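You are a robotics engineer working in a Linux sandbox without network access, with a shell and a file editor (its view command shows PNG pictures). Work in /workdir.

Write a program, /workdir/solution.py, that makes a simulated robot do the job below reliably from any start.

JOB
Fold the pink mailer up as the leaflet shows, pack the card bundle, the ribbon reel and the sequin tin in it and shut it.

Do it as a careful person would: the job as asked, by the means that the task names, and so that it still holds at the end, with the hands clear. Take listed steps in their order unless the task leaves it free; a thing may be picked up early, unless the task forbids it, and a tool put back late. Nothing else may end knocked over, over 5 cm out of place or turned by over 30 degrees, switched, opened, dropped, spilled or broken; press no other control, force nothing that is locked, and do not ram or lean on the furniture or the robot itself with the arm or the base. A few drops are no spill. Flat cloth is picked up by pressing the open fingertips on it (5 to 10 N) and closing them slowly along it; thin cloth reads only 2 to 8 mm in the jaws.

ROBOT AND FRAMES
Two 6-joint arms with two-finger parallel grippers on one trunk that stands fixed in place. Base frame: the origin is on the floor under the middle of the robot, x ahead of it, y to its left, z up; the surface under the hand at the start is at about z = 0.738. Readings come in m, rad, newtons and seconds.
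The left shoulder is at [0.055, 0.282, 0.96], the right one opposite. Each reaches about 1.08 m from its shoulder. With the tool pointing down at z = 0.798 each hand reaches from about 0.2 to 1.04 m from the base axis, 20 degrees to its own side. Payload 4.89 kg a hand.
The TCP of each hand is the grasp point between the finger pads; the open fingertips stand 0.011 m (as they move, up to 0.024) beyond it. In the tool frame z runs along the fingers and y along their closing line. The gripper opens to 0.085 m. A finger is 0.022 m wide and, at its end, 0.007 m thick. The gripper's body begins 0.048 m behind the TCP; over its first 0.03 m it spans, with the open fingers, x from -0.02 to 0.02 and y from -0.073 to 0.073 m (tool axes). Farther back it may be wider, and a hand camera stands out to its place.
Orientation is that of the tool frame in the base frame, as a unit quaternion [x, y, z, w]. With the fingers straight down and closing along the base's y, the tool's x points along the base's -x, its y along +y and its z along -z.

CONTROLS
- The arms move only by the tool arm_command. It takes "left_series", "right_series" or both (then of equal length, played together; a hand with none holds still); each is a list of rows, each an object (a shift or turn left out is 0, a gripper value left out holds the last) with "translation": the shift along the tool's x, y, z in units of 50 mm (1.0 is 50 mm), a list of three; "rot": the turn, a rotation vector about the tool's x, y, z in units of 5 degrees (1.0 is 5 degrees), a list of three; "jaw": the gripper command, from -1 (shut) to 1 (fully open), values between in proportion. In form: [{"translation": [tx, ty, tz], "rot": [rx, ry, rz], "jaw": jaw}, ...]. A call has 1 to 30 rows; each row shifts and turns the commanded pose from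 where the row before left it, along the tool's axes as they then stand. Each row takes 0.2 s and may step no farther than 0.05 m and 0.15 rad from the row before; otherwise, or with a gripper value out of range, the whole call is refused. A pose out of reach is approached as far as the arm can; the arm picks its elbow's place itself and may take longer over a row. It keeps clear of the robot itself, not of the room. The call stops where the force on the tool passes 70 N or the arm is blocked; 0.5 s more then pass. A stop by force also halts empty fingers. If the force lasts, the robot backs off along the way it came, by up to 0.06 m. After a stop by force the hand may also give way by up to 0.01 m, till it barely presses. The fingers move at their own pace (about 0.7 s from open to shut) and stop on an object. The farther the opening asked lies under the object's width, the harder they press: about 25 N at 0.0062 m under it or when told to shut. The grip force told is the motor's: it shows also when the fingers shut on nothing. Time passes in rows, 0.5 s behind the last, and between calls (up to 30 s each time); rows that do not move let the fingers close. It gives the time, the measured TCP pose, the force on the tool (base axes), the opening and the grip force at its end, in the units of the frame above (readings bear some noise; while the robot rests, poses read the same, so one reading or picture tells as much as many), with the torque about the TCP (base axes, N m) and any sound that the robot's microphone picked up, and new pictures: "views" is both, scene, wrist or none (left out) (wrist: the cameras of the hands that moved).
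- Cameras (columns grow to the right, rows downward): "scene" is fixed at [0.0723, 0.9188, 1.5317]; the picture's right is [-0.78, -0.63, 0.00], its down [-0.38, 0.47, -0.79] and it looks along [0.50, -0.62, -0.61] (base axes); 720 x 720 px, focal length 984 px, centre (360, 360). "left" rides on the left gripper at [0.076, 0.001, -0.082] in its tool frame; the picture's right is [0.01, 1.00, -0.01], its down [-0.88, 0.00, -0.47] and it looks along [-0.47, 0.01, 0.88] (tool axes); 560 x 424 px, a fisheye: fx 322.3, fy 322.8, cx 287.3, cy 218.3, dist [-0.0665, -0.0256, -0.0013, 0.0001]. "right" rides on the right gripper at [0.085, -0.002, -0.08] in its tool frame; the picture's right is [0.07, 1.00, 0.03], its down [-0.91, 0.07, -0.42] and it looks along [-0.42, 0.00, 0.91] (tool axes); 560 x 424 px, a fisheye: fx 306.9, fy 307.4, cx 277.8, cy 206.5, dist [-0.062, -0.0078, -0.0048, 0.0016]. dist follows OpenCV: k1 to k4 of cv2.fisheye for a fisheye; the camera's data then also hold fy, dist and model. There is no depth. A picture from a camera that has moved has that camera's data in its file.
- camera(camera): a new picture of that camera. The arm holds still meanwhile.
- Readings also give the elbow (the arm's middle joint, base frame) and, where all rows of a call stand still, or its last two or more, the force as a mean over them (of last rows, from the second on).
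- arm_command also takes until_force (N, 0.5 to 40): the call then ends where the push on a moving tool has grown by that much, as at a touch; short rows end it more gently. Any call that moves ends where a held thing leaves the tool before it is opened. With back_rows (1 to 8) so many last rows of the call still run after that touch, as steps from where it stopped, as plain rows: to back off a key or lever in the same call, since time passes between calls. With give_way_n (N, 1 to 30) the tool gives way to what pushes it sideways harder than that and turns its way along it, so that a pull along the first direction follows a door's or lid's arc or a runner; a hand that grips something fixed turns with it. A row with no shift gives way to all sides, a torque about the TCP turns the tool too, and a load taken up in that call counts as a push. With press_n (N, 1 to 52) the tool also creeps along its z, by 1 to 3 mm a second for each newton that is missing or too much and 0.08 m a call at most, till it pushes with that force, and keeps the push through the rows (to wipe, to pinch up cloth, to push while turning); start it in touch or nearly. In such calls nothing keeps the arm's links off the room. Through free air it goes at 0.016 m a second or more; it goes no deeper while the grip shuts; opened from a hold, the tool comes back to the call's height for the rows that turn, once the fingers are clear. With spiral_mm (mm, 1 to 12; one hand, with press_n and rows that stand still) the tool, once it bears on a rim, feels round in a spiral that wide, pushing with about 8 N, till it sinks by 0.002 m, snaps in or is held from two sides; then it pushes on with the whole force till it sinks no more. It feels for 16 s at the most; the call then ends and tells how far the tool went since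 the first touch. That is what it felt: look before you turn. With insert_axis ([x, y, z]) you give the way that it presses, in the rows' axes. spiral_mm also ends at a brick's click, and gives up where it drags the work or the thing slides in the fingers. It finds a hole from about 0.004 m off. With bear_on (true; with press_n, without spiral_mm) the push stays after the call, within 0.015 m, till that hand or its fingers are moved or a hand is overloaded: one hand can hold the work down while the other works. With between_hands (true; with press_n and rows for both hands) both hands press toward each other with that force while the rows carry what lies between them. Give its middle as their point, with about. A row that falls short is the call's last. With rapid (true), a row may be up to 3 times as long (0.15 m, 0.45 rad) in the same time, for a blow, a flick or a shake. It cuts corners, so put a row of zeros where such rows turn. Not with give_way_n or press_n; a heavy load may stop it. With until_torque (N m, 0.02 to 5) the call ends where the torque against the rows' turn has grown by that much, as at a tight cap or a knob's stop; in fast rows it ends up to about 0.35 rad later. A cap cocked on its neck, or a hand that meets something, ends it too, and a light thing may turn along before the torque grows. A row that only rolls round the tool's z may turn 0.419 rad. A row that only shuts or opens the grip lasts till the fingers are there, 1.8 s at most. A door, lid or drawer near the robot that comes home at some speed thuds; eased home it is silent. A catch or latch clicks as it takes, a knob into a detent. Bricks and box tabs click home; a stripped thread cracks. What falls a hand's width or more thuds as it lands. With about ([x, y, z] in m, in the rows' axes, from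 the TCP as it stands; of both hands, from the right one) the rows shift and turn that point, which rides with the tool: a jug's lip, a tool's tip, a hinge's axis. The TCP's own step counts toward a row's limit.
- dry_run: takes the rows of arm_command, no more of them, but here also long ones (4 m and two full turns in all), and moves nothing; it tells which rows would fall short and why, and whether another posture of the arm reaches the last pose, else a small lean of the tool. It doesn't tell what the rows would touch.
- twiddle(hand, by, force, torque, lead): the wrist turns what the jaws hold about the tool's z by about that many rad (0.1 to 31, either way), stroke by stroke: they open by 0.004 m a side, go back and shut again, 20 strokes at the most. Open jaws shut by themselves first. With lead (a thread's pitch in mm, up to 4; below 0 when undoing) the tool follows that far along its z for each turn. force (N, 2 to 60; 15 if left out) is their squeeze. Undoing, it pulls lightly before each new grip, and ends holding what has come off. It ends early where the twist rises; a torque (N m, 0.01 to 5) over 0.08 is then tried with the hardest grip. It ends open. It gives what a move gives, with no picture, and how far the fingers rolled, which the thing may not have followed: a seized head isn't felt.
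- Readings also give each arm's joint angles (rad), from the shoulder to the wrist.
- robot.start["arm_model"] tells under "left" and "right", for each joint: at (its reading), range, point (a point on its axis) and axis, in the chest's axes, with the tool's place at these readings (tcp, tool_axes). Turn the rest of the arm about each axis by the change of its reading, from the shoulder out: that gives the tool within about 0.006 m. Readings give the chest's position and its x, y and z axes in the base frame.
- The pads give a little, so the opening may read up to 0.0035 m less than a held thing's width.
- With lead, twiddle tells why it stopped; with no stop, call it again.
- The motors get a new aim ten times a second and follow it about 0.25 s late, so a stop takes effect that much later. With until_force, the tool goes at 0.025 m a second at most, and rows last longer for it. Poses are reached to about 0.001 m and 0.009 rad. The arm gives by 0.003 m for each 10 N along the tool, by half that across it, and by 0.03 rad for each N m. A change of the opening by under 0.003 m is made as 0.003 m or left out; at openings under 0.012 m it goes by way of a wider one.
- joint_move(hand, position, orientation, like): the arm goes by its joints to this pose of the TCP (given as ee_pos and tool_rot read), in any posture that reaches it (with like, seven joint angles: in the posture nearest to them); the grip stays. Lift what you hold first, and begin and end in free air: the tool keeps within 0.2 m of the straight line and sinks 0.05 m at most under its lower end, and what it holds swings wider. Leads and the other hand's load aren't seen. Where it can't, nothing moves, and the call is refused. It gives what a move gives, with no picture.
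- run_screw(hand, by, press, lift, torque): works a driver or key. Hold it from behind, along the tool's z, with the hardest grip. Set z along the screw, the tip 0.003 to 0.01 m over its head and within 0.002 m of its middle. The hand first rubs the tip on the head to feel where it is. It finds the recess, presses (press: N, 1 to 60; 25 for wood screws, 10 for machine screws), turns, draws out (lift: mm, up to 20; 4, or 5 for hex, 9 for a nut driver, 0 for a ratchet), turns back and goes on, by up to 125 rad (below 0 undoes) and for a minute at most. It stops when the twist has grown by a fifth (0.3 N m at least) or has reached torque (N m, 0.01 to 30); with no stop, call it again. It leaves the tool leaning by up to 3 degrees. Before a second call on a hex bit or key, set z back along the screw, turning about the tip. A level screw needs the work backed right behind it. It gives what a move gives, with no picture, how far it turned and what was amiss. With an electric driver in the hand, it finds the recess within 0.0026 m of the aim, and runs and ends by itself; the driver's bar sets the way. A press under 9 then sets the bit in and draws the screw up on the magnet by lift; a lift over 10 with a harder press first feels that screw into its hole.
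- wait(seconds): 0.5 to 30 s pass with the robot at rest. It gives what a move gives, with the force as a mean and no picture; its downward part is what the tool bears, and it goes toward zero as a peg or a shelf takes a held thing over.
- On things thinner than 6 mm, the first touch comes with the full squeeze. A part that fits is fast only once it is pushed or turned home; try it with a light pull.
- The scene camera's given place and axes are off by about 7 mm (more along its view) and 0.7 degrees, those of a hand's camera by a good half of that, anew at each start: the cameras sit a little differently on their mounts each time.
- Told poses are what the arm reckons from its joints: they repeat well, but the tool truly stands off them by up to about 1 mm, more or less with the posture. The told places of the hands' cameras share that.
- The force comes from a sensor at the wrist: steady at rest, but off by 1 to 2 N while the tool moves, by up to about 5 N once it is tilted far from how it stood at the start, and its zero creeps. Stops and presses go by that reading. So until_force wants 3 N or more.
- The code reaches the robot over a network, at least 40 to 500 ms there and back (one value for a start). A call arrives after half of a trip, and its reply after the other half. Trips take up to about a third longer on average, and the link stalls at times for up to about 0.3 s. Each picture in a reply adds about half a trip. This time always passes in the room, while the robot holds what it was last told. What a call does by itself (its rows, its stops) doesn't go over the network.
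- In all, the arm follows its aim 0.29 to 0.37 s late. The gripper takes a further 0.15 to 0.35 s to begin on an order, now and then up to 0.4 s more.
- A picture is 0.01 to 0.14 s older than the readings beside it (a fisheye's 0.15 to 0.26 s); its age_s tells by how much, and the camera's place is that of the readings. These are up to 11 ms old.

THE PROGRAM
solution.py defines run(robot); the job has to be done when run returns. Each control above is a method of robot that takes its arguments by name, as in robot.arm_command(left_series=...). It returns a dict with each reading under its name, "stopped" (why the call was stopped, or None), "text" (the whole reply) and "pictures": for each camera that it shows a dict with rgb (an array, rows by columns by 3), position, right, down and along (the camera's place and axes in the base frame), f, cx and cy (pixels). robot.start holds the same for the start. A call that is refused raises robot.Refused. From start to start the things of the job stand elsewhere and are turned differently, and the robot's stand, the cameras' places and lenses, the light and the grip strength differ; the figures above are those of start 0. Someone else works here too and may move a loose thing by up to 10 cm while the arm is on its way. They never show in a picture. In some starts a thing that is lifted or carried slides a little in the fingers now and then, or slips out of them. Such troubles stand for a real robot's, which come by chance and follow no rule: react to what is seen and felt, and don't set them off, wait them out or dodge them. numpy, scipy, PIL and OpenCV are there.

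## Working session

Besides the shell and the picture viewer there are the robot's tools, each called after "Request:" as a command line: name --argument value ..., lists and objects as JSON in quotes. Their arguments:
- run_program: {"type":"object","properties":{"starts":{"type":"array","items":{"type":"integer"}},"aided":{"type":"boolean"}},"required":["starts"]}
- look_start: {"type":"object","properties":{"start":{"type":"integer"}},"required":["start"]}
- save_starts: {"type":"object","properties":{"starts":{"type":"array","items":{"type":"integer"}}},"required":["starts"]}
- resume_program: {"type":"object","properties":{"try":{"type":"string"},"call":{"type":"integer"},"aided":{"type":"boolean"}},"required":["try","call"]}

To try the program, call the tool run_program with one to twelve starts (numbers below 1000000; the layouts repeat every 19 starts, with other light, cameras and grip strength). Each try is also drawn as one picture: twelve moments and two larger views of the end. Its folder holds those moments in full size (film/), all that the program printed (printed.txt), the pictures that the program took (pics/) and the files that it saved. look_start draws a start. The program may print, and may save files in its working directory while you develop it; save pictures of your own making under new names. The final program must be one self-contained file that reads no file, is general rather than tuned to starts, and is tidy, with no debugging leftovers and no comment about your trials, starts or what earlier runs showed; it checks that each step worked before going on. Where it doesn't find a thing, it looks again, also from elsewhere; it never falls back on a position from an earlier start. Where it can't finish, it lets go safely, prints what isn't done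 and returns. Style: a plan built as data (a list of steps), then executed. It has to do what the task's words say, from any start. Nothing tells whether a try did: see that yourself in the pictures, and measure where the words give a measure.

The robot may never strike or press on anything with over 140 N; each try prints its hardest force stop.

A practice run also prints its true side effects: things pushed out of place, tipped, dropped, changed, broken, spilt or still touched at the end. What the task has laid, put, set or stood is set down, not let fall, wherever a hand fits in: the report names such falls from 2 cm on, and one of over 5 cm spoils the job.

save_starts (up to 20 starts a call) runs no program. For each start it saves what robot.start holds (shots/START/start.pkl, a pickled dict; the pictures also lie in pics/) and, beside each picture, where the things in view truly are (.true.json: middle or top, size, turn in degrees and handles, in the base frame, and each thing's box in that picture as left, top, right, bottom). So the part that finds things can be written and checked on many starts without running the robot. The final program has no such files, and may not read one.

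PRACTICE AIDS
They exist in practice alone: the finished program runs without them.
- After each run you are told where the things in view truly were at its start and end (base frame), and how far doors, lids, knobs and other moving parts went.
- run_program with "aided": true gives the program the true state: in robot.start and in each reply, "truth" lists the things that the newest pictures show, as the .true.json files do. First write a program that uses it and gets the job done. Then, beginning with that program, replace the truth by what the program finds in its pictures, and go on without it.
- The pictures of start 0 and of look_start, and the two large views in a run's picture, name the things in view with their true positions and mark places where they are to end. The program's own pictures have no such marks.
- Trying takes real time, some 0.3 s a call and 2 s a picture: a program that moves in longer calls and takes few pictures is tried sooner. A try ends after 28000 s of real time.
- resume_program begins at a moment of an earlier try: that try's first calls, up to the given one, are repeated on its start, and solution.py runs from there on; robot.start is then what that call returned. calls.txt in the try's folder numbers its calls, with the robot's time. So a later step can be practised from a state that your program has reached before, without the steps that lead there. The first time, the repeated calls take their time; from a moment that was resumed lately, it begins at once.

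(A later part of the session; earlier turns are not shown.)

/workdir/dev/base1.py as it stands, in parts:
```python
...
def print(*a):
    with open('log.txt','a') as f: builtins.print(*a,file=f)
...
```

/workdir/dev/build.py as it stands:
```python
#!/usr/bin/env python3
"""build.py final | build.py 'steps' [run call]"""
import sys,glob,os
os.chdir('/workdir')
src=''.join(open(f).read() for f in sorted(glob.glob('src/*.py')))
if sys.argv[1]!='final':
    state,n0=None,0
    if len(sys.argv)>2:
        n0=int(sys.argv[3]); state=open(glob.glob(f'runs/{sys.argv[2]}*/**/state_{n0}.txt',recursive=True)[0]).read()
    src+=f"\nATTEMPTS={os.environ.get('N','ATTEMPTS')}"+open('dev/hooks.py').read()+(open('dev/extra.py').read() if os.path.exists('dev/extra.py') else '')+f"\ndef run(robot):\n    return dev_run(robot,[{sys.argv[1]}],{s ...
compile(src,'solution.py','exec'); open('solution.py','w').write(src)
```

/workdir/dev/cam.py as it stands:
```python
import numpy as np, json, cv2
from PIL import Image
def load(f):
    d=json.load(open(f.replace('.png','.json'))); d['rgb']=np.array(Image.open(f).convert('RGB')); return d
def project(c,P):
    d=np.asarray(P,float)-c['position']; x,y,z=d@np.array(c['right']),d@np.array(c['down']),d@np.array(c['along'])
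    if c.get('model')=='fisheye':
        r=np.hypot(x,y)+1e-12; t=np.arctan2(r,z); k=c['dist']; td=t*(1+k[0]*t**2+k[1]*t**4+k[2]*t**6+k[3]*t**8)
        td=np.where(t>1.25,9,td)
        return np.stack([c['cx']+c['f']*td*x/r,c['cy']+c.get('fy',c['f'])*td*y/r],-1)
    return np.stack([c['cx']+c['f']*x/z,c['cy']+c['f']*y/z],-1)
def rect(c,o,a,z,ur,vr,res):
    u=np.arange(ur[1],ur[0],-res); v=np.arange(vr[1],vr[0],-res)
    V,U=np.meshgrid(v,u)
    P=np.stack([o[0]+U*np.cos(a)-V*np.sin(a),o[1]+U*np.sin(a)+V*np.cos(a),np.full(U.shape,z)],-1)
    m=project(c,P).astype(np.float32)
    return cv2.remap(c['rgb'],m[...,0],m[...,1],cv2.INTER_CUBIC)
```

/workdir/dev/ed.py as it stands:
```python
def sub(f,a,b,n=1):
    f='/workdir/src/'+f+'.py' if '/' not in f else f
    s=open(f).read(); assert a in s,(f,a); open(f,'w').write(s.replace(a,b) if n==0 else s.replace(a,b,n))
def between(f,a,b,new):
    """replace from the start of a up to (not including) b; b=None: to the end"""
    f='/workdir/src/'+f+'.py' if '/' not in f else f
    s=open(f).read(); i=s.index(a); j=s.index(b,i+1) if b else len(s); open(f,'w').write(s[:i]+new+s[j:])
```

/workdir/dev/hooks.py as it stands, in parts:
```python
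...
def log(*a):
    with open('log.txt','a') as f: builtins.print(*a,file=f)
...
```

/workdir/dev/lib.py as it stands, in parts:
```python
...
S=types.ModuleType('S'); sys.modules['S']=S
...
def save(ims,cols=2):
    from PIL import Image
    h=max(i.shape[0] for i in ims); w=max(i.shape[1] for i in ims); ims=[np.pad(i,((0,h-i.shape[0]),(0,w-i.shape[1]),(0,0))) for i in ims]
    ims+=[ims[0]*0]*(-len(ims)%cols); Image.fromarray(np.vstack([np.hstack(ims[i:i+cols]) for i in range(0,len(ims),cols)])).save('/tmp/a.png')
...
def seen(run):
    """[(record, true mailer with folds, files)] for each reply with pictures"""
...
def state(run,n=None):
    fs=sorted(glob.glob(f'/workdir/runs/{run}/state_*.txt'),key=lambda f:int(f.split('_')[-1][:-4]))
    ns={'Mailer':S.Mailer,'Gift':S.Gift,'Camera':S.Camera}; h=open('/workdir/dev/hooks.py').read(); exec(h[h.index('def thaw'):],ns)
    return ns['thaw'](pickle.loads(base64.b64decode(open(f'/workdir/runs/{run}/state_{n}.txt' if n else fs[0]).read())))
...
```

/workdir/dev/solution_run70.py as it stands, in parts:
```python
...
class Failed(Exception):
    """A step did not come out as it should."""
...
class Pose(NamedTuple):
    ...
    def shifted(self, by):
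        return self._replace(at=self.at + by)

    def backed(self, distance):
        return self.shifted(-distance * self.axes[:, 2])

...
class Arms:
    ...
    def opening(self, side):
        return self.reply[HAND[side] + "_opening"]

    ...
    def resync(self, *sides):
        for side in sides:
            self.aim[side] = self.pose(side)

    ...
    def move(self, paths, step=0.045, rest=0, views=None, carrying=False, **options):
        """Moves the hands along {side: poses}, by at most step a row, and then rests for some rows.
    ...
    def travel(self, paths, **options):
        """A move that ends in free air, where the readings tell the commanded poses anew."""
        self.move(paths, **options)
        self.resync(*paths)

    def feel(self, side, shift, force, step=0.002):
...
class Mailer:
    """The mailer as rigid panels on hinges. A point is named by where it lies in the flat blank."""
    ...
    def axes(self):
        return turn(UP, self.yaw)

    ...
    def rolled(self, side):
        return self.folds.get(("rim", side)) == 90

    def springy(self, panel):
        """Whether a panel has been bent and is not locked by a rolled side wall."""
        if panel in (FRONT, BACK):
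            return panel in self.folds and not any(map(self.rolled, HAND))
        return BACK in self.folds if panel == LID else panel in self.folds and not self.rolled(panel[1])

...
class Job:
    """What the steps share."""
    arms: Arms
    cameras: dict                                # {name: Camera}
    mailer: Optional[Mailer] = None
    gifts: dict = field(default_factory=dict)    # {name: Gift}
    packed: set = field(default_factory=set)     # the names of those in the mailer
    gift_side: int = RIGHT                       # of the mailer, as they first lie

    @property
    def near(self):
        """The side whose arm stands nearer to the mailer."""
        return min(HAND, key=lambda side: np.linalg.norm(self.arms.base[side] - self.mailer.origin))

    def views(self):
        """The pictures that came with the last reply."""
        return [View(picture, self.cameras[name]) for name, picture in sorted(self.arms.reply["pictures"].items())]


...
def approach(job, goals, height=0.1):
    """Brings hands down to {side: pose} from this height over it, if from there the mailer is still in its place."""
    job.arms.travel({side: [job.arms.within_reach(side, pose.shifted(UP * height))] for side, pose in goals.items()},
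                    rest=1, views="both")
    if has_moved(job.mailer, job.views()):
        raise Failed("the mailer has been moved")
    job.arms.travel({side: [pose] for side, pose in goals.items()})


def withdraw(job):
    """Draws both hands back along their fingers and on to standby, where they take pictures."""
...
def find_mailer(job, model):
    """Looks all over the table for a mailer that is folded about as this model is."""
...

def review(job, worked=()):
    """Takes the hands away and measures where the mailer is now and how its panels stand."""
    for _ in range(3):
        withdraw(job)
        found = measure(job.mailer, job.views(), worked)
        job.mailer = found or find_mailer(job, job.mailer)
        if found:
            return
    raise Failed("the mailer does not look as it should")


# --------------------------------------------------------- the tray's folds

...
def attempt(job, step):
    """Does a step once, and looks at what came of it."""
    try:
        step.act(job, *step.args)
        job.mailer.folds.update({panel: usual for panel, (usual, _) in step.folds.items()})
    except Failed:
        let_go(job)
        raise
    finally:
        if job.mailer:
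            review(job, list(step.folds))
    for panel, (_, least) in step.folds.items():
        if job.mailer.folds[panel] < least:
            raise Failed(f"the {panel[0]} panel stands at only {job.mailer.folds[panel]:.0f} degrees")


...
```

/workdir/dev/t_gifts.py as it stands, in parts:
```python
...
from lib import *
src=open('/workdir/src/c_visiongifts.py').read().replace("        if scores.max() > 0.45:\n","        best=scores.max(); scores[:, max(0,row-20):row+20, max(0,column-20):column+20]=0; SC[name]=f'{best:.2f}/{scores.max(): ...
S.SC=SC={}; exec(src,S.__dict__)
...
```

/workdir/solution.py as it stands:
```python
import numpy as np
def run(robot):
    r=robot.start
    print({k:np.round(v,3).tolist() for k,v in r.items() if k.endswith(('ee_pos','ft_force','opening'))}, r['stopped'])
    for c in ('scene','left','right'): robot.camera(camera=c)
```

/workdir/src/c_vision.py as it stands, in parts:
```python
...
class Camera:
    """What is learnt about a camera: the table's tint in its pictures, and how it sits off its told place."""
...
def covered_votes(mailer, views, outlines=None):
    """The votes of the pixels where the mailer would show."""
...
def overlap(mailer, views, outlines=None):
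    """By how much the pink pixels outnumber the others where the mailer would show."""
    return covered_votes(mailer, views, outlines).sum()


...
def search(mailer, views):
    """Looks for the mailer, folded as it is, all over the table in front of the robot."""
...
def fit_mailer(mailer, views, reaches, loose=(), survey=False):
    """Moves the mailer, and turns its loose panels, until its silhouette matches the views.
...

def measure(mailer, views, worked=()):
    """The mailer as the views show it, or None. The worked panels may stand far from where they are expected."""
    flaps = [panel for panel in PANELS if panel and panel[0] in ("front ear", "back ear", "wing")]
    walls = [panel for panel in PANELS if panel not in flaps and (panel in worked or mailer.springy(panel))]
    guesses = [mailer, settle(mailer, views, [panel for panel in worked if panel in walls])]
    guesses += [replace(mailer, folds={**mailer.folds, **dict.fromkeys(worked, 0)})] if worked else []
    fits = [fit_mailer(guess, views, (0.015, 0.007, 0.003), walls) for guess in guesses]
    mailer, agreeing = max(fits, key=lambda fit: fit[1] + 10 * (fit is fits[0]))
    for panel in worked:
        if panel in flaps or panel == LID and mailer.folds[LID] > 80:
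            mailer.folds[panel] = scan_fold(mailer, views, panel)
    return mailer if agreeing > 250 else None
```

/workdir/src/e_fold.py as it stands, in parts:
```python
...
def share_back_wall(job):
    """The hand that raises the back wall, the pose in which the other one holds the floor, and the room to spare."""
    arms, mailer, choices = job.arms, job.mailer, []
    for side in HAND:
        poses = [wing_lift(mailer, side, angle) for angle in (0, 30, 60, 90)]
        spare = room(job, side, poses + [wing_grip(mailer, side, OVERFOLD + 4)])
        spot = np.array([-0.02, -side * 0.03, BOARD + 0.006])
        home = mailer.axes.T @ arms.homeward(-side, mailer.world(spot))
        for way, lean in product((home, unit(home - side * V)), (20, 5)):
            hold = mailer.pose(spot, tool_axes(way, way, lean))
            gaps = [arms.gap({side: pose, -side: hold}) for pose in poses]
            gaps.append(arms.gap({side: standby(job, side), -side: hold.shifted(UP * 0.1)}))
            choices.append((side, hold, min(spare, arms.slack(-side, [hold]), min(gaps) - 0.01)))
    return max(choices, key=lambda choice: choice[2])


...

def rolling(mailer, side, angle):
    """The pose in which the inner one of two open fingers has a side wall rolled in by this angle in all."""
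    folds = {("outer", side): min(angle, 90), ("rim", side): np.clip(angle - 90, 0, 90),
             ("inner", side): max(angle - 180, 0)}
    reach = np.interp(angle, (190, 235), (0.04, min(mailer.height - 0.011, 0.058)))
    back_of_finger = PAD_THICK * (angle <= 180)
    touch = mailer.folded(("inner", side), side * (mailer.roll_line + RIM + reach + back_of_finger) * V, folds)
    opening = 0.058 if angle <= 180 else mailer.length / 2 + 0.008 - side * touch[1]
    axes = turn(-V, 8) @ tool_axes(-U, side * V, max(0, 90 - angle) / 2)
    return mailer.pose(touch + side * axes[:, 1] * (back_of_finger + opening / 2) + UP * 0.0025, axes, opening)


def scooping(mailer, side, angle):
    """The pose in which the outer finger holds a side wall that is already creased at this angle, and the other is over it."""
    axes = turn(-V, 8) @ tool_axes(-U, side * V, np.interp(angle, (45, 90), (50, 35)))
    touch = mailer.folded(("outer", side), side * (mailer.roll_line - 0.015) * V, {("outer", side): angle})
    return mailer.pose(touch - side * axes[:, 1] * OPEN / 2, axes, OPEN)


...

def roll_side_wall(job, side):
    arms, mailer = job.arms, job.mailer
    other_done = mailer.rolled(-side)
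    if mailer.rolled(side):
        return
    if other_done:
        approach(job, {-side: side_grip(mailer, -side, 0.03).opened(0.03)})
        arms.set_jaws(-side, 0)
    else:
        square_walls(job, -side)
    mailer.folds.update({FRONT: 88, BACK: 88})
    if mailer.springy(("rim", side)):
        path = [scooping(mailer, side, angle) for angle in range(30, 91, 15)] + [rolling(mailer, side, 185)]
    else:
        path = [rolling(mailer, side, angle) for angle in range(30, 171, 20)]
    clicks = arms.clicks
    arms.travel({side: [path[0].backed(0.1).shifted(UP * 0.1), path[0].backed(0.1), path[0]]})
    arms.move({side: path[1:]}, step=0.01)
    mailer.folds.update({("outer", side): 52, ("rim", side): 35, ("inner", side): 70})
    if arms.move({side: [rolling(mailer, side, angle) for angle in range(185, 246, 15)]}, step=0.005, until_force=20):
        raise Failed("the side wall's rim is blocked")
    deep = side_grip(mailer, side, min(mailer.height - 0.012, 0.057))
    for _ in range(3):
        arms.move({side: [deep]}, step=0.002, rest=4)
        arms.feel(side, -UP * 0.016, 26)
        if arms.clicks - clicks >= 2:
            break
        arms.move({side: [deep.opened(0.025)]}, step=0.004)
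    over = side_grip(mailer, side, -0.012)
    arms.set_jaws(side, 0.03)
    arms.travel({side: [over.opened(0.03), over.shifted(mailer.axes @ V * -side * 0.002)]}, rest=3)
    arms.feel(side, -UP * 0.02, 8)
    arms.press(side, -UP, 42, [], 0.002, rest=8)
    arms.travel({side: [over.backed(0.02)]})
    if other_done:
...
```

```bash
cd /workdir && python3 - <<'E'
import sys; sys.path.insert(0,'dev')
from ed import *
sub('c_vision','''    return mailer if agreeing > 250 else None
''','''    votes = covered_votes(mailer, views[:2])
    return mailer if agreeing > 250 and agreeing * votes.sum() > 170 * abs(votes).sum() else None
''')
sub('d_moves','''    job.arms.travel({side: [pose] for side, pose in goals.items()})
''','''    if job.arms.travel({side: [pose] for side, pose in goals.items()}, until_force=15):
        raise Failed("a hand came down on something")
''')
sub('a_core','''        self.move(paths, **options)
        self.resync(*paths)
''','''        touched = self.move(paths, **options)
        self.resync(*paths)
        return touched
''')
sub('a_core','"""A move that ends in free air, where','"""As move, for one that ends in free air, where')
sub('d_moves','''    gift_side: int = RIGHT                       # of the mailer, as they first lie
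''','''    gift_side: int = RIGHT                       # of the mailer, as they first lie
    lost: bool = False                           # whether the last look failed to make out the mailer
''')
between('d_moves','def review(',None,'''def review(job, worked=()):
    """Takes the hands away and measures where the mailer is now and how its panels stand."""
    job.lost = True
    for _ in range(3):
        withdraw(job)
        found = measure(job.mailer, job.views(), worked)
        job.mailer = found or find_mailer(job, job.mailer)
        if found:
            job.lost = False
            return
    raise Failed("the mailer does not look as it should")
''')
sub('h_plan','''    """Does a step once, and looks at what came of it."""
''','''    """Does a step once, and looks at what came of it. A mailer that cannot be made out is not touched."""
    if job.lost and step.act is not survey:
        review(job, list(step.folds))
''')
sub('e_fold','''def roll_side_wall(job, side):''','''def roll_path(mailer, side):
    """The way of a hand to behind a side wall, the wider the more that wall sags, and from there on over it."""
    if mailer.springy(("rim", side)):
        first, *path = [scooping(mailer, side, angle) for angle in range(30, 91, 15)] + [rolling(mailer, side, 185)]
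    else:
        first, *path = [rolling(mailer, side, angle) for angle in range(30, 171, 20)]
    beside = first.shifted(mailer.axes @ V * side * np.interp(mailer.folds["outer", side], (30, 48), (0.04, 0)))
    return [beside.backed(0.1).shifted(UP * 0.1), beside.backed(0.1), beside, first], path


def roll_side_wall(job, side):''')
between('e_fold','''    if mailer.springy(("rim", side)):
        path = [scooping''','''    deep = side_grip''','''    (entry, path), clicks = roll_path(mailer, side), arms.clicks
    arms.travel({side: entry})
    arms.move({side: path}, step=0.01)
    mailer.folds.update({("outer", side): 52, ("rim", side): 35, ("inner", side): 70})
    if arms.move({side: [rolling(mailer, side, angle) for angle in range(185, 246, 15)]}, step=0.005, until_force=20):
        arms.travel({side: (entry + path)[::-1]}, step=0.02)
        raise Failed("the side wall's rim is blocked")
''')
E
cat > dev/extra.py <<'E'

def sync(job): job.arms.resync(*HAND)
_roll_path=roll_path; _count=[0]
def roll_path(mailer,side):
    _count[0]+=1
    log('  folds',{k[0]:round(float(v)) for k,v in mailer.folds.items() if k[1]==side})
    entry,path=_roll_path(mailer,side)
    if _count[0]==1:
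        b=entry[-1].shifted(mailer.axes@V*-side*0.01); entry=[b.backed(.1).shifted(UP*.1),b.backed(.1),b]
    return entry,path
E
cp -r dev/made163 runs/; python3 dev/build.py '(sync,),*P(10,11)' made163 137; rm -r runs/made163
```

```text
(no output)
```

Request:
resume_program --try "071_start163" --call 137 --aided true

```text
start 163: the program ran to its end; ended at 597 s after 67 calls; force stops 0; side effects: none; picture: runs/077_start163/film.png
truly, at the start (base frame, m): pink mailer middle [0.531, 0.099, 0.748], turned -157.0 degrees; card bundle middle [0.615, -0.301, 0.761], turned 137.0 degrees; pink mailer inside top [0.533, 0.095, 0.75], turned -157.0 degrees; ribbon reel middle [0.518, -0.309, 0.762], turned 140.0 degrees; sequin tin middle [0.455, -0.292, 0.761], turned -78.0 degrees; pink mailer back wall middle [0.57, 0.006, 0.748], turned to -0.0 degrees (shut 90.0, open 0.0); succulent middle [0.611, -0.535, 0.797], turned 69.0 degrees; pink mailer front wall middle [0.493, 0.192, 0.748], turned to 0.0 degrees (shut 90.0, open 0.0); pink mailer left outer wall middle [0.661, 0.153, 0.748], turned to 0.0 degrees (shut 90.0, open 0.0); gift board middle [0.539, -0.309, 0.75], turned -85.0 degrees; spray bottle middle [0.774, -0.518, 0.882], turned 46.0 degrees; pink mailer left back ear middle [0.689, 0.058, 0.748], turned to 0.0 degrees (shut 90.0, open 0.0); pink mailer left front ear middle [0.613, 0.241, 0.748], turned to -0.0 degrees (shut 90.0, open 0.0); pink mailer right outer wall middle [0.402, 0.045, 0.748], turned to -0.0 degrees (shut 90.0, open 0.0); pink mailer left wall top middle [0.697, 0.168, 0.748], turned to 0.0 degrees (shut 90.0, open 0.0); pink mailer right back ear middle [0.449, -0.042, 0.748], turned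 to 0.0 degrees (shut 90.0, open 0.0)
truly, at the end (base frame, m): pink mailer middle [0.56, 0.147, 0.748], turned -75.0 degrees; card bundle middle [0.615, -0.301, 0.761], turned 137.0 degrees; pink mailer inside top [0.564, 0.148, 0.75], turned -75.0 degrees; ribbon reel middle [0.518, -0.309, 0.762], turned 140.0 degrees; sequin tin middle [0.455, -0.292, 0.761], turned -78.0 degrees; pink mailer right lid wing middle [0.655, 0.048, 0.883], turned to 0.0 degrees (shut 90.0, open 0.0); pink mailer left lid wing middle [0.592, 0.28, 0.883], turned to -0.5 degrees (shut 90.0, open 0.0); pink mailer tuck flap middle [0.625, 0.164, 0.978], turned to -0.0 degrees (shut 90.0, open 0.0); pink mailer left inner wall middle [0.512, 0.325, 0.821], turned to -53.9 degrees (shut 90.0, open 0.0); pink mailer right wall top middle [0.586, 0.048, 0.82], turned to 89.9 degrees (shut 90.0, open 0.0); pink mailer left wall top middle [0.517, 0.304, 0.791], turned to 70.1 degrees (shut 90.0, open 0.0); pink mailer lid middle [0.623, 0.164, 0.883], turned to -0.5 degrees (shut 90.0, open 0.0); pink mailer right outer wall middle [0.587, 0.045, 0.784], turned to 89.6 degrees (shut 90.0, open 0.0); pink mailer right front ear middle [0.551, 0.039, 0.783], turned to 89.6 degrees (shut 90.0, open 0.0); pink mailer left front ear middle [0.497, 0.237, 0.783], turned to 85.7 degrees (shut 90.0, open 0.0); pink mailer right inner wall middle [0.585, 0.052, 0.784], turned to 89.5 degrees (shut 90.0, open 0.0)
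truly, parts that move: pink mailer back wall turns from 90 (shut) to 0 (open) degrees: -0 at the start, -0 to 90.5 on the way, 89.7 at the end; pink mailer front wall turns from 90 (shut) to 0 (open) degrees: 0 at the start, 0 to 90.3 on the way, 88.8 at the end; pink mailer left outer wall turns from 90 (shut) to 0 (open) degrees: 0 at the start, 0 to 90.4 on the way, 83.2 at the end; pink mailer left back ear turns from 90 (shut) to 0 (open) degrees: 0 at the start, 0 to 94.2 on the way, 89.1 at the end; pink mailer left front ear turns from 90 (shut) to 0 (open) degrees: -0 at the start, -0 to 93.6 on the way, 85.7 at the end; pink mailer right outer wall turns from 90 (shut) to 0 (open) degrees: -0 at the start, -0 to 90.3 on the way, 89.6 at the end; pink mailer left wall top turns from 90 (shut) to 0 (open) degrees: 0 at the start, -32.2 to 111.5 on the way, 70.1 at the end; pink mailer right back ear turns from 90 (shut) to 0 (open) degrees: 0 at the start, 0 to 0 on the way, 0 at the end
Could not roll the left side wall over: the side wall's tabs did not click home
Could not roll the left side wall over: the side wall's rim is blocked
Could not roll the left side wall over: the side wall's rim is blocked
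Could not roll the left side wall over: the side wall's rim is blocked
```

```bash
cd /workdir && dev/l 163
```

```text
/workdir/runs/077_start163
== sync t=420 call=137 F=89 B=90 Lfe=83 Lbe=86 Lo=45 Rfe=90 Rbe=90 Ro=90 Rt=95 Ri=85 |box(0,-1,1) y0 t0 
138 withdraw:7 l o85.1; r o85.1; F=88
  seen 628 left outer wall=37/45
== roll_side_wall 1 t=422 call=138 F=88 B=90 Lfe=83 Lbe=86 Lo=45 Rfe=90 Rbe=90 Ro=90 Rt=95 Ri=85 |box(1,-1,1) y0 t0 
139 approach:2 r o30.1; 
140 approach:6 r o30.1; 
141 roll_side_wa:7 r o9.6; 
  folds {'back ear': 90, 'front ear': 87, 'outer': 37}
142 roll_side_wa:12 l F(0,2,3) o60.8; Lo=26 |box(2,-4,2) y0 t0
143 roll_side_wa:13 l o58.4; Lo=38 |box(2,-1,1) y0 t0
144 roll_side_wa:15 l o40.3; Lfe=85
145 roll_side_wa:20 l F(0,-1,11) e(1,-1,5) o3.2; Lfe=89 Lbe=89
146 roll_side_wa:21 l e(1,-1,18) o3.2; F=91 touch
147 roll_side_wa:24 l o24.8; Lfe=86 Lo=32
148 roll_side_wa:20 l F(1,-2,1) o3.2; Lfe=88 Lbe=88 Lo=37
149 roll_side_wa:21 l e(-1,-0,16) o3.2;  touch
150 roll_side_wa:24 l o24.8; Lfe=86 Lo=32
151 roll_side_wa:20 l F(1,-3,1) o3.2; Lfe=88 Lo=37
152 roll_side_wa:21 l F(1,-3,1) e(-1,0,16) o3.2;  touch
153 roll_side_wa:24 l o24.8; Lfe=86 Lo=32
154 roll_side_wa:26 l o30.1; 
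155 roll_side_wa:27 l; Lo=37
156 roll_side_wa:28 l; 
157 roll_side_wa:29 l F(-2,-5,40) e(1,-3,-13); Lbe=86 Lo=27
158 roll_side_wa:30 l e(-1,0,-31); Lfe=84 Lo=30
159 roll_side_wa:32 r o30.4; Lo=32 Rt=93
TROUBLE Failed("the side wall's tabs did not click home") F=89 B=91 Lfe=84 Lbe=86 Lo=32 Rfe=90 Rbe=90 Ro=90 Rt=93 Ri=86 |box(2,-1,1) y0 t0 
160 snap:1  taken
161 snap:1  taken
162 snap:1  taken
163 let_go:10 l; r o30.4; 
164 withdraw:7 l o85.1; r o85.1; 
  seen 540 left outer wall=-4/32 left wall top=56/-1 left inner wall=47/-1
FAILED roll_side_wall(1,) call=164 the side wall's tabs did not click home
== roll_side_wall 1 t=484 call=164 F=89 B=91 Lfe=84 Lbe=86 Lo=32 Rfe=90 Rbe=90 Ro=90 Rt=93 Ri=86 |box(1,-1,1) y0 t0 
165 approach:2 r o29.6; 
166 approach:6 r o29.6; 
167 roll_side_wa:7 r o9.6; 
  folds {'back ear': 90, 'front ear': 87, 'outer': -4, 'rim': 56, 'inner': 47}
168 roll_side_wa:12 l F(2,1,4) e(-1,2,-0) o85.1; Lfe=89 Lbe=89 Lo=77 Lt=-32 Li=-39 |box(0,-4,2) y0 t0
169 roll_side_wa:13 l F(-2,3,14) e(1,-1,5) o59.5; Lfe=94 Lbe=94 Lo=90 Lt=44 Li=-50
170 roll_side_wa:15 l F(-1,3,3) e(2,-8,51) o59.5; Lt=59 Li=-66 touch
171 roll_side_wa:16 l F(1,-2,1) e(-3,0,-3) o85.1; Li=-50
TROUBLE Failed("the side wall's rim is blocked") F=89 B=90 Lfe=92 Lbe=93 Lo=90 Lt=59 Li=-50 Rfe=90 Rbe=90 Ro=90 Rt=93 Ri=87 |box(1,-4,1) y0 t0 
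172 snap:1  taken
173 snap:1 Lbe=89 taken
174 snap:1  taken
175 let_go:8 r o29.1; 
176 let_go:10 l F(1,-2,2) o85.1; r o29.1; 
177 withdraw:7 l o85.1; r o85.1; Lfe=86 Lt=66
  seen 510 left outer wall=-10/90 left wall top=26/66 left inner wall=81/-50
FAILED roll_side_wall(1,) call=177 the side wall's rim is blocked
== roll_side_wall 1 t=522 call=177 F=89 B=90 Lfe=86 Lbe=89 Lo=90 Lt=66 Li=-50 Rfe=90 Rbe=90 Ro=90 Rt=92 Ri=87 |box(1,-1,1) y-0 t0 
178 approach:2 r o30.1; 
179 approach:6 r o30.1; 
180 roll_side_wa:7 r o9.6; 
  folds {'back ear': 90, 'front ear': 87, 'outer': -10, 'rim': 26, 'inner': 81}
181 roll_side_wa:12 l F(2,18,10) e(-1,6,2) o85.6; [r F(-1,-14,4) d(0,-5,1)] Lo=21 Lt=107 Li=-53 |box(2,-8,2) y-0 t0
182 roll_side_wa:13 l F(1,0,5) e(-0,-6,1) o56.0; Lfe=89 Lo=86 Lt=106 Li=-62 |box(1,-2,1) y-0 t0
183 roll_side_wa:15 l F(-2,1,9) e(1,-13,47) o57.3; Lt=108 touch
184 roll_side_wa:16 l F(2,-1,2) e(-1,1,-4) o85.1; Li=-49
TROUBLE Failed("the side wall's rim is blocked") F=89 B=90 Lfe=89 Lbe=89 Lo=86 Lt=108 Li=-49 Rfe=90 Rbe=90 Ro=90 Rt=92 Ri=88 |box(1,-2,1) y-0 t0 
185 snap:1  taken
186 snap:1 Lt=68 taken
187 snap:1  taken
188 let_go:8 r o29.1; 
189 let_go:10 l F(2,-2,1) o85.1; r o29.1; 
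190 withdraw:7 l o85.1; r o84.8; Lfe=86
  seen 531 left outer wall=6/86 left wall top=61/68 left inner wall=63/-49
FAILED roll_side_wall(1,) call=190 the side wall's rim is blocked
== roll_side_wall 1 t=559 call=190 F=89 B=90 Lfe=86 Lbe=89 Lo=86 Lt=68 Li=-49 Rfe=90 Rbe=90 Ro=90 Rt=91 Ri=89 |box(1,-1,1) y-0 t0 
191 approach:2 r o30.1; 
192 approach:6 r o30.1; 
193 roll_side_wa:7 r o9.6; 
  folds {'back ear': 90, 'front ear': 87, 'outer': 6, 'rim': 61, 'inner': 63}
194 roll_side_wa:12 l F(2,15,8) e(0,7,2) o85.6; [r F(-1,-13,3) d(1,-4,1)] Lo=20 Lt=109 |box(1,-6,2) y-0 t0
195 roll_side_wa:13 l e(-1,-5,-0) o54.7; Lfe=90 Lo=90 Lt=80 Li=-56 |box(1,-1,2) y-0 t0 LEFT-TOOL
196 roll_side_wa:13 l o53.6; Lo=83 Li=-50
197 roll_side_wa:15 l F(-1,1,4) e(1,-8,42) o56.8; Lt=112 Li=-81 touch
198 roll_side_wa:16 l F(2,-2,2) e(0,1,-2) o84.8; Li=-54
TROUBLE Failed("the side wall's rim is blocked") F=89 B=90 Lfe=89 Lbe=89 Lo=83 Lt=112 Li=-54 Rfe=90 Rbe=90 Ro=90 Rt=91 Ri=90 |box(1,-1,1) y-0 t0 
199 snap:1  taken
200 snap:1 Lt=70 taken
201 snap:1  taken
202 let_go:8 r o29.1; 
203 let_go:10 l F(2,-1,2) o84.8; r o29.1; 
204 withdraw:7 l o84.8; r o85.1; Lfe=86
  seen 525 left outer wall=12/83 left wall top=57/70 left inner wall=67/-54
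FAILED roll_side_wall(1,) call=204 the side wall's rim is blocked
== end GAVE UP t=597 real=210 call=204 F=89 B=90 Lfe=86 Lbe=89 Lo=83 Lt=70 Li=-54 Rfe=90 Rbe=90 Ro=90 Rt=90 Ri=90 |box(1,-0,1) y-0 t0 
```

```bash
cd /workdir && python3 - <<'E'
import sys; sys.path.insert(0,'dev')
from ed import *
sub('c_vision','''def measure(''','''def likely_bends(mailer, views, side):
    """The mailer in those shapes of a side wall that cover the most pink, for when that wall has failed to lock."""
    shapes = [replace(mailer, folds={**mailer.folds, ("outer", side): angle, ("rim", side): bend / 2, ("inner", side): bend / 2})
              for angle, bend in product(range(20, 91, 10), range(0, 161, 20))]
    return sorted(shapes, key=lambda shape: overlap(shape, views))[-4:]


def measure(''')
sub('c_vision','''    fits = [fit_mailer(guess''','''    for side in HAND:
        guesses += likely_bends(guesses[1], views, side) if mailer.springy(("rim", side)) else []
    fits = [fit_mailer(guess''')
E
cat > dev/bend.py <<'E'
import sys; sys.path.insert(0,'/workdir/dev')
from lib import *
import time
def one(a):
    run,r,tm,files=a; st=state(run,r['n']); m=st['mailer']; side=int(r['step'].split('(')[1].split(',')[0])
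    if m.rolled(side): return
    vs,_=views(files,st['cameras']); m.folds.update({("outer", side): 52, ("rim", side): 35, ("inner", side): 70}); t=time.time()
    f=S.measure(m,vs,[('outer',side)]); g=lambda m:[round(m.folds.get((k,side),0)) for k in ('outer','rim','inner')]
    print(run,r['n'],'true',g(tm),[n.split()[-2] for n in r['fresh'] if S.HAND[side] in n and 'wall' in n],'found',f and g(f),f and np.round(1000*(f.origin-tm.origin)),round(time.time()-t,1),flush=True)
if __name__=='__main__':
    jobs=[]
    for f in glob.glob('/workdir/runs/0[4-7]*/log.txt'):
        if 'FAILED roll' in open(f).read():
            d=os.path.dirname(f); run=os.path.basename(d)
            try: R=seen(run)
            except Exception as e: print(run,e); continue
            jobs+=[(run,r,tm,fs) for r,tm,fs in R if r['step'].startswith('roll') and len(fs)==3 and os.path.exists(f'{d}/state_{r["n"]}.txt')]
    for j in jobs: one(j)
    d='/workdir/runs/071_start163/pics/'
    mv,cv=pickle.load(open('/workdir/dev/m163.pkl','rb')); M=S.Mailer(**mv); cams={}
    for k,v in cv.items(): c=S.Camera.__new__(S.Camera); vars(c).update(v); cams[k]=c
    def V(n): return views(sorted(glob.glob(d+f'{n:03d}_*.png')),cams)[0]
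    M.folds.update({("outer", 1): 52, ("rim", 1): 35, ("inner", 1): 70})
    f=S.measure(M,V(169),[('outer',1)]); print([round(f.folds[k,1]) for k in ('outer','rim','inner')])
    m3=S.search(M,V(178)); print('tipped',S.measure(m3,V(179),[('outer',1)]))
E
python3 dev/bend.py
```

```text
058_start44 191 true [52, 36, 74] ['inner', 'wall', 'outer'] found [51, 26, 69] [-1. -1.  0.] 7.5
059_start64 156 true [51, 31, 74] ['inner', 'wall', 'outer'] found [51, 19, 84] [-0. -0.  1.] 7.4
059_start64 200 true [51, 33, 75] ['inner', 'wall'] found [51, 23, 72] [-1. -0.  1.] 7.3
059_start64 242 true [51, 10, 75] ['inner', 'wall', 'outer'] found [50, 30, 57] [-1. -1.  1.] 8.8
077_start163 164 true [32, -1, -1] ['inner', 'wall'] found [33, -6, 2] [-1.  0.  1.] 6.7
077_start163 177 true [90, 66, -50] ['inner', 'wall'] found [27, 6, 21] [-1. -0.  1.] 6.8
077_start163 190 true [86, 68, -49] ['inner', 'wall'] found [35, 19, 0] [-1.  0.  1.] 7.0
077_start163 204 true [83, 70, -54] ['inner', 'wall'] found [38, 16, -1] [-1. -0.  1.] 6.8
059_start55 146 true [51, 32, 73] ['inner', 'wall', 'outer'] found [50, 20, 77] [-1. -0. -1.] 8.0
059_start55 191 true [51, 31, 74] ['inner', 'wall', 'outer'] found [50, 18, 78] [-1.  0. -1.] 7.8
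059_start55 222 true [44, 15, 73] ['inner', 'wall', 'outer'] found [40, 38, 55] [-1. -1. -1.] 8.2
059_start52 156 true [49, 33, 72] ['inner', 'wall', 'outer'] found [48, 26, 74] [-0. -2.  1.] 7.9
059_start52 200 true [50, 32, 74] ['inner', 'wall', 'outer'] found [49, 27, 71] [-0. -2.  1.] 7.3
059_start52 244 true [20, 32, 74] ['inner'] found [19, 22, 79] [-0. -3.  1.] 9.2
059_start57 130 true [50, 33, 71] ['inner', 'wall', 'outer'] found [49, 27, 76] [-1. -1. -0.] 8.5
059_start57 178 true [52, 33, 72] ['wall', 'inner', 'outer'] found None None 8.2
059_start57 188 true [45, 33, 72] ['wall', 'inner', 'outer'] found None None 8.5
053_start44 148 true [52, 35, 72] ['inner', 'wall', 'outer'] found [51, 23, 79] [-1. -0.  0.] 8.0
053_start44 184 true [20, 36, 71] ['inner', 'wall'] found [20, 32, 66] [-0. -1.  0.] 9.4
053_start44 217 true [14, 34, 69] ['inner', 'wall'] found [13, 24, 80] [-0. -0.  0.] 9.0
053_start44 250 true [13, 32, 64] ['inner', 'wall'] found [12, 27, 71] [-1.  0.  0.] 9.1
[49, 1, -2]
tipped None
```

```bash
cd /workdir && python3 - <<'E'
import sys; sys.path.insert(0,'dev')
from ed import *
between('e_fold','def rolling(','    reach = np.interp','''def rolling(mailer, side, angle, bend=0):
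    """The pose in which the inner one of two open fingers has a side wall, bent so far already, rolled in to this angle."""
    folds = {("outer", side): min(angle - bend, 90), ("rim", side): np.clip(angle - 90, bend, 90),
             ("inner", side): max(angle - 180, 0)}
''')
between('e_fold','''    if mailer.springy(("rim", side)):
        first''','    beside = first','''    bend = max(0, sum(mailer.folds.get((kind, side), 0) for kind in ("rim", "inner")))
    if bend > 65:
        first, *path = [scooping(mailer, side, angle) for angle in range(30, 91, 15)] + [rolling(mailer, side, 185)]
    else:
        first, *path = [rolling(mailer, side, angle, bend) for angle in (*np.arange(30 + bend, 165, 20), 170)]
''')
sub('e_fold','''        arms.move({side: [deep]}, step=0.002, rest=4)
''','''        arms.move({side: [deep]}, step=0.002, rest=4)
        if arms.opening(side) < 2 * BOARD:
            raise Failed("the side wall is not in the jaws")
''')
E
grep -h "roll_side_wa:2[03] " runs/0[56]*/log.txt | grep -oE " o[0-9.]+;" | sort | uniq -c | sort -k2 | tr '\n' ' '
cp -r dev/made163 runs/; python3 dev/build.py '(sync,),*P(10,11)' made163 137; rm -r runs/made163
```

```text
      1  o17.2;       2  o18.9;       1  o20.5;       1  o25.5;       1  o27.7;       2  o29.9;       8  o30.0;       4  o30.1;      10  o30.4;       1  o30.8;       1  o38.3;       1  o48.7;       1  o53.2;       1  o59.1;       1  o61.6;       2  o64.8;       1  o70.4;       1  o71.7;       3  o71.9;       1  o72.1;      28  o9.1;      29  o9.2;      12  o9.3;       5  o9.4;       7  o9.5;       4  o9.6; 
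```

Request:
resume_program --try "071_start163" --call 137 --aided true

```text
start 163: the program ran to its end; ended at 516 s after 33 calls; force stops 0; side effects: none; picture: runs/078_start163/film.png
truly, at the start (base frame, m): pink mailer middle [0.531, 0.099, 0.748], turned -157.0 degrees; card bundle middle [0.615, -0.301, 0.761], turned 137.0 degrees; pink mailer inside top [0.533, 0.095, 0.75], turned -157.0 degrees; ribbon reel middle [0.518, -0.309, 0.762], turned 140.0 degrees; sequin tin middle [0.455, -0.292, 0.761], turned -78.0 degrees; pink mailer back wall middle [0.57, 0.006, 0.748], turned to -0.0 degrees (shut 90.0, open 0.0); succulent middle [0.611, -0.535, 0.797], turned 69.0 degrees; pink mailer front wall middle [0.493, 0.192, 0.748], turned to 0.0 degrees (shut 90.0, open 0.0); pink mailer left outer wall middle [0.661, 0.153, 0.748], turned to 0.0 degrees (shut 90.0, open 0.0); gift board middle [0.539, -0.309, 0.75], turned -85.0 degrees; spray bottle middle [0.774, -0.518, 0.882], turned 46.0 degrees; pink mailer left back ear middle [0.689, 0.058, 0.748], turned to 0.0 degrees (shut 90.0, open 0.0); pink mailer left front ear middle [0.613, 0.241, 0.748], turned to -0.0 degrees (shut 90.0, open 0.0); pink mailer right outer wall middle [0.402, 0.045, 0.748], turned to -0.0 degrees (shut 90.0, open 0.0); pink mailer left wall top middle [0.697, 0.168, 0.748], turned to 0.0 degrees (shut 90.0, open 0.0); pink mailer right back ear middle [0.449, -0.042, 0.748], turned to 0.0 degrees (shut 90.0, open 0.0)
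truly, at the end (base frame, m): pink mailer middle [0.559, 0.151, 0.748], turned -75.0 degrees; card bundle middle [0.615, -0.301, 0.761], turned 137.0 degrees; pink mailer inside top [0.563, 0.152, 0.75], turned -75.0 degrees; ribbon reel middle [0.518, -0.309, 0.762], turned 140.0 degrees; sequin tin middle [0.455, -0.292, 0.761], turned -78.0 degrees; pink mailer right lid wing middle [0.654, 0.052, 0.883], turned to 0.0 degrees (shut 90.0, open 0.0); pink mailer left lid wing middle [0.594, 0.284, 0.883], turned to -0.5 degrees (shut 90.0, open 0.0); pink mailer tuck flap middle [0.626, 0.168, 0.978], turned to -0.0 degrees (shut 90.0, open 0.0); pink mailer left wall top middle [0.534, 0.249, 0.819], turned to 93.6 degrees (shut 90.0, open 0.0); pink mailer right wall top middle [0.584, 0.053, 0.819], turned to 92.0 degrees (shut 90.0, open 0.0); pink mailer lid middle [0.624, 0.168, 0.883], turned to -0.5 degrees (shut 90.0, open 0.0); pink mailer left outer wall middle [0.533, 0.253, 0.784], turned to 89.6 degrees (shut 90.0, open 0.0); pink mailer right outer wall middle [0.585, 0.05, 0.784], turned to 89.6 degrees (shut 90.0, open 0.0); pink mailer left front ear middle [0.498, 0.24, 0.783], turned to 89.6 degrees (shut 90.0, open 0.0); pink mailer right front ear middle [0.549, 0.044, 0.783], turned to 89.6 degrees (shut 90.0, open 0.0); pink mailer left inner wall middle [0.535, 0.246, 0.784], turned to 85.8 degrees (shut 90.0, open 0.0)
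truly, parts that move: pink mailer back wall turns from 90 (shut) to 0 (open) degrees: -0 at the start, -0 to 89.5 on the way, 89.3 at the end; pink mailer front wall turns from 90 (shut) to 0 (open) degrees: 0 at the start, 0 to 88.8 on the way, 88.8 at the end; pink mailer left outer wall turns from 90 (shut) to 0 (open) degrees: 0 at the start, 0 to 90.3 on the way, 89.6 at the end; pink mailer left back ear turns from 90 (shut) to 0 (open) degrees: 0 at the start, 0 to 90 on the way, 89.6 at the end; pink mailer left front ear turns from 90 (shut) to 0 (open) degrees: -0 at the start, -0 to 90 on the way, 89.6 at the end; pink mailer right outer wall turns from 90 (shut) to 0 (open) degrees: -0 at the start, -0 to 90.3 on the way, 89.6 at the end; pink mailer left wall top turns from 90 (shut) to 0 (open) degrees: 0 at the start, -0.6 to 99.3 on the way, 93.6 at the end; pink mailer right back ear turns from 90 (shut) to 0 (open) degrees: 0 at the start, 0 to 89.6 on the way, 89.6 at the end
Could not roll the left side wall over: the side wall is not in the jaws
```

```bash
cd /workdir && dev/l 163 | grep -v -e snap -e approach
```

```text
/workdir/runs/078_start163
== sync t=420 call=137 F=89 B=90 Lfe=83 Lbe=86 Lo=45 Rfe=90 Rbe=90 Ro=90 Rt=95 Ri=85 |box(0,-1,1) y0 t0 
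138 withdraw:7 l o85.1; r o85.1; F=88
  seen 632 left outer wall=37/45
== roll_side_wall 1 t=422 call=138 F=88 B=90 Lfe=83 Lbe=86 Lo=45 Rfe=90 Rbe=90 Ro=90 Rt=95 Ri=85 |box(0,-1,1) y0 t0 
141 roll_side_wa:7 r o9.6; 
  folds {'back ear': 90, 'front ear': 87, 'outer': 37}
142 roll_side_wa:12 l F(1,2,3) o60.8; Lo=26 |box(2,-3,1) y0 t0
143 roll_side_wa:13 l o58.4; Lfe=85 Lo=48 |box(0,-1,1) y0 t0
144 roll_side_wa:15 l o40.3; 
145 roll_side_wa:20 l F(-2,-1,12) e(0,-1,5) o3.2; Lfe=89 Lbe=89
TROUBLE Failed('the side wall is not in the jaws') F=88 B=89 Lfe=89 Lbe=89 Lo=48 Rfe=90 Rbe=90 Ro=90 Rt=94 Ri=86 |box(1,-1,1) y0 t0 
149 let_go:8 l o22.7; Lfe=86 Lo=45
150 let_go:8 r o29.1; 
151 let_go:10 l e(-0,1,-5) o22.7; r o29.1; 
152 withdraw:7 l o85.1; r o85.1; 
  seen 587 left outer wall=38/45 left wall top=15/-0
FAILED roll_side_wall(1,) call=152 the side wall is not in the jaws
== roll_side_wall 1 t=460 call=152 F=88 B=89 Lfe=86 Lbe=89 Lo=45 Rfe=90 Rbe=90 Ro=90 Rt=93 Ri=86 |box(0,-1,1) y0 t0 
155 roll_side_wa:7 r o9.6; 
  folds {'back ear': 90, 'front ear': 87, 'outer': 38, 'rim': 15, 'inner': 0}
156 roll_side_wa:12 l o58.4; 
157 roll_side_wa:13 l F(1,-0,3) o58.4; Lfe=90 Lo=90 Lt=65 Li=13
158 roll_side_wa:15 l F(1,-1,2) o40.0; Lt=99 Li=55
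159 roll_side_wa:20 l F(-6,-0,24) e(0,-1,6) o9.1; Lt=77 Li=103
160 roll_side_wa:23 l F(1,-2,1) e(1,-1,22) o9.1;  touch
161 roll_side_wa:26 l o25.3; Lt=79 Li=100 |box(2,-1,1) y0 t0
162 roll_side_wa:20 l F(1,-3,-0) o9.1;  heard: click, click
163 roll_side_wa:23 l F(1,-2,2) e(-2,-0,15) o9.1;  touch
164 roll_side_wa:28 l o30.1; 
165 roll_side_wa:29 l; 
166 roll_side_wa:30 l F(0,-0,2) e(0,0,13);  touch
167 roll_side_wa:31 l F(-5,2,40) e(0,-1,-2); Lt=94 Li=86
168 roll_side_wa:32 l e(-0,-0,-18); F=89
169 roll_side_wa:34 r o30.4; 
170 withdraw:7 l o85.1; r o85.1; 
  seen 490 left outer wall=91/90
== end DONE t=516 real=119 call=170 F=89 B=89 Lfe=90 Lbe=90 Lo=90 Lt=94 Li=86 Rfe=90 Rbe=90 Ro=90 Rt=92 Ri=87 |box(1,-1,1) y1 t0 
```

```bash
cd /workdir && rm dev/extra.py; for s in 070_start156 070_start159 071_start200; do ls runs/$s/pics | grep png | sed 's/.png//; s/_\(.\).*/\1/' | tail -75 | awk '{n=substr($0,1,3); if(n!=p) printf " %s",n; printf "%s",substr($0,4); p=n}'; echo; done; cat src/c_visiongifts.py
```

```text
 109s 110lrs 120lrs 121ls 147lrs 148rs 166lrs 167lrs 169r 170r 175rs 180lrs 182r 187rs 192lrs 194r 199rs 204lrs 205lrs 212lrs 213lrs 220lrs 221ls 224rs 231lrs 232lrs 233rs 237ls 247lrs 248rs 251ls 261lrs
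 118rs 119ls 142lrs 143rs 158lrs 159lrs 164lrs 165lrs 166lrs 168r 173rs 178lrs 180r 186lrs 188r 193rs 198lrs 200r 205rs 210lrs 211lrs 218lrs 219lrs 226lrs 227ls 230rs 237lrs 238lrs 239rs 243ls 253lrs
 112rs 122lrs 123lrs 133lrs 134ls 157lrs 158rs 173lrs 174lrs 176r 181rs 186lrs 188r 194lrs 196r 201rs 206lrs 208r 213rs 218lrs 219lrs 226lrs 227lrs 234lrs 235ls 239rs 246lrs 247lrs 248rs 253ls 263lrs


CELL = 0.002    # the grid on which the table is searched for gifts
USUAL_SIZE = {BUNDLE: (0.085, 0.055), REEL: (0.05, 0.05), TIN: (0.046, 0.046)}


def features(name, yaw):
    """How a gift looks from above: (map, weights of the cells round its middle, mean that the map has there)."""
    x, y = np.mgrid[-30:31, -30:31] * CELL
    radius, (along, across) = np.hypot(x, y), np.tensordot(turn(UP, -yaw)[:2, :2], [x, y], 1)
    band, near, far = ((abs(across) < 0.02) & (abs(along - middle) < 0.009) for middle in (0, -0.027, 0.027))
    frame = abs(np.maximum(abs(along) - 0.05, abs(across) - 0.035)) < 0.003
    radial, lengthwise = np.exp(-2j * np.arctan2(y, x)), np.exp(-2j * np.radians(yaw))
    return {
        TIN: [("teal", radius < 0.02, 0.7), ("not teal", abs(radius - 0.033) < 0.004, 0.8),
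              ("edges", (abs(radius - 0.023) < 0.002) * radial, 0.7)],
        REEL: [("dark", radius < 0.003, 1), ("pale", abs(radius - 0.014) < 0.006, 0.85),
               ("edges", (abs(radius - 0.005) < 0.0015) * radial, 0.8), ("edges", (abs(radius - 0.025) < 0.002) * radial, 0.7)],
        BUNDLE: [("pink", near | far, 0.9), ("pale", band, 0.85),
                 *(("red", pane / pane.sum() - other / other.sum(), 0.03)
                   for pane, other in ((near, band), (far, band), (near | far, frame))),
                 ("edges", (abs(abs(across) - 0.027) < 0.002) * (abs(along) < 0.036) * -lengthwise, 0.7),
                 ("edges", (abs(abs(along) - 0.041) < 0.004) * (abs(across) < 0.02) * lengthwise, 0.6)],
    }[name]


def feature_maps(view, grid):
    """The colours at the points of a level grid, and its edges as complex numbers with twice their normals' angles."""
    pixels = view.pixels(grid)
    red, green, blue, light = (view.sample(image, pixels) for image in (view.red, view.green, view.blue, view.light))
    shade = cv2.blur(cv2.dilate(green, np.ones((9, 9))), (5, 5)) - green
    teal, pink = (red < -0.25) & (abs(blue) < 0.22), (red > 0) & (red + blue > -0.08) & (blue < red) & (light > BLACK)
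    pale = (abs(red) < 0.16) & (abs(blue + 0.1) < 0.15) & (shade < 0.3) & (light > 0.5)
    slopes = np.array([np.dot(np.dstack(np.gradient(image)), (1, 1j)) ** 2 for image in (green, 2 * red, 2 * blue)])
    return {"teal": teal, "not teal": ~teal, "pink": pink, "pale": pale, "dark": shade > 0.35, "red": np.clip(red, -0.1, 0.25),
            "edges": slopes.sum(axis=0) / (abs(slopes).sum(axis=0) + 0.001)}


def likeness(maps, name, yaw):
    """How much each cell looks like a gift's middle, from 0 to about 1."""
    shares = [signal.fftconvolve(maps[kind], weights[::-1, ::-1] / abs(weights).sum(), "same").real / mean
              for kind, weights, mean in features(name, yaw)]
    return np.prod(np.interp(shares, (0.3, 1, 1.5), (0, 1, 1.05)), axis=0)


def spot_gifts(names, views, middle, reach):
    """Those of the named gifts that the views show with their tops level with a point and within reach of it."""
    grid = middle + np.dstack(np.mgrid[-reach:reach:CELL, -reach:reach:CELL, :1])
    maps, gifts = [feature_maps(view, grid) for view in views], {}
    for name in names:
        yaws = range(0, 180, 15) if name == BUNDLE else [None]
        each = np.array([[cv2.blur(cv2.dilate(likeness(seen, name, yaw or 0), np.ones((3, 3))), (3, 3)) for yaw in yaws]
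                         for seen in maps], np.float32)
        scores = each.max(axis=0) + 0.1 * each.sum(axis=0)
        turned, row, column = np.unravel_index(scores.argmax(), scores.shape)
        if scores.max() > 0.45:
            gifts[name] = Gift(name, grid[row, column], *USUAL_SIZE[name], yaws[turned])
    return gifts


def gift_outline(gift):
    """Points on the edge of a disc's top, or of the bundle's pink panes, and the way off it at each."""
    if gift.yaw is None:
        off = np.array([toward(angle) for angle in range(0, 360, 6)])
        return gift.top + off * gift.width / 2, off
    half = np.array([gift.length / 2 - 0.003, gift.width / 2 - 0.003, 0])
    quarter = [((1, share, 0), U) for share in np.linspace(0.1, 0.8, 7)] + [((share, 1, 0), V) for share in np.linspace(0.5, 0.9, 8)]
    points, off = np.concatenate([np.array(quarter) * (*signs, 0) for signs in product((-1, 1), repeat=2)]).swapaxes(0, 1)
    return gift.top + points * half @ turn(UP, gift.yaw).T, off @ turn(UP, gift.yaw).T


def fit_gift(gift, view, reaches, doubt):
    """Moves a gift, and changes its size by about doubt, till its outline matches a view. Gives None if it does not."""
    image = view.green / 2 + {BUNDLE: view.blue, REEL: -view.blue, TIN: -view.red}[gift.name]

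    def built(changes):
        x, y, yaw, length, width = changes * (0.01, 0.01, 15, 1.5 * doubt, doubt)
        return replace(gift, top=gift.top + (x, y, 0), length=gift.length + length, width=gift.width + width,
                       yaw=None if gift.yaw is None else gift.yaw + yaw)

    def misses(changes, found, pixels, normals):
        return ((view.pixels(gift_outline(built(changes))[0][found]) - pixels) * normals).sum(axis=1)

    def costs(changes, match, blur):
        return np.concatenate([softened(misses(changes, *match) / blur), changes])

    changes = np.zeros(5)
    for reach in reaches:
        match = find_drops(view, image, *gift_outline(built(changes)), reach, 0)
        changes = least_squares(costs, changes, args=(match, 600 * reach), max_nfev=20).x
    return built(changes) if (abs(misses(changes, *match)) < 2).sum() > 35 else None
```

```bash
cd /workdir && python3 - <<'E'
import sys; sys.path.insert(0,'dev')
from lib import *
ims=[]
for r,ns in (('070_start156',('231_right','247_left','247_right')),('070_start159',('168_right','180_right','188_right')),('071_start200',('176_right','188_right','196_right'))):
    for n in ns:
        im=cam.load(f'runs/{r}/pics/{n}.png')['rgb'].copy(); cv2.putText(im,r[-3:]+' '+n,(4,20),0,.7,(255,255,0),2); ims.append(im)
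save(ims,3)
E
```

```text
(no output)
```

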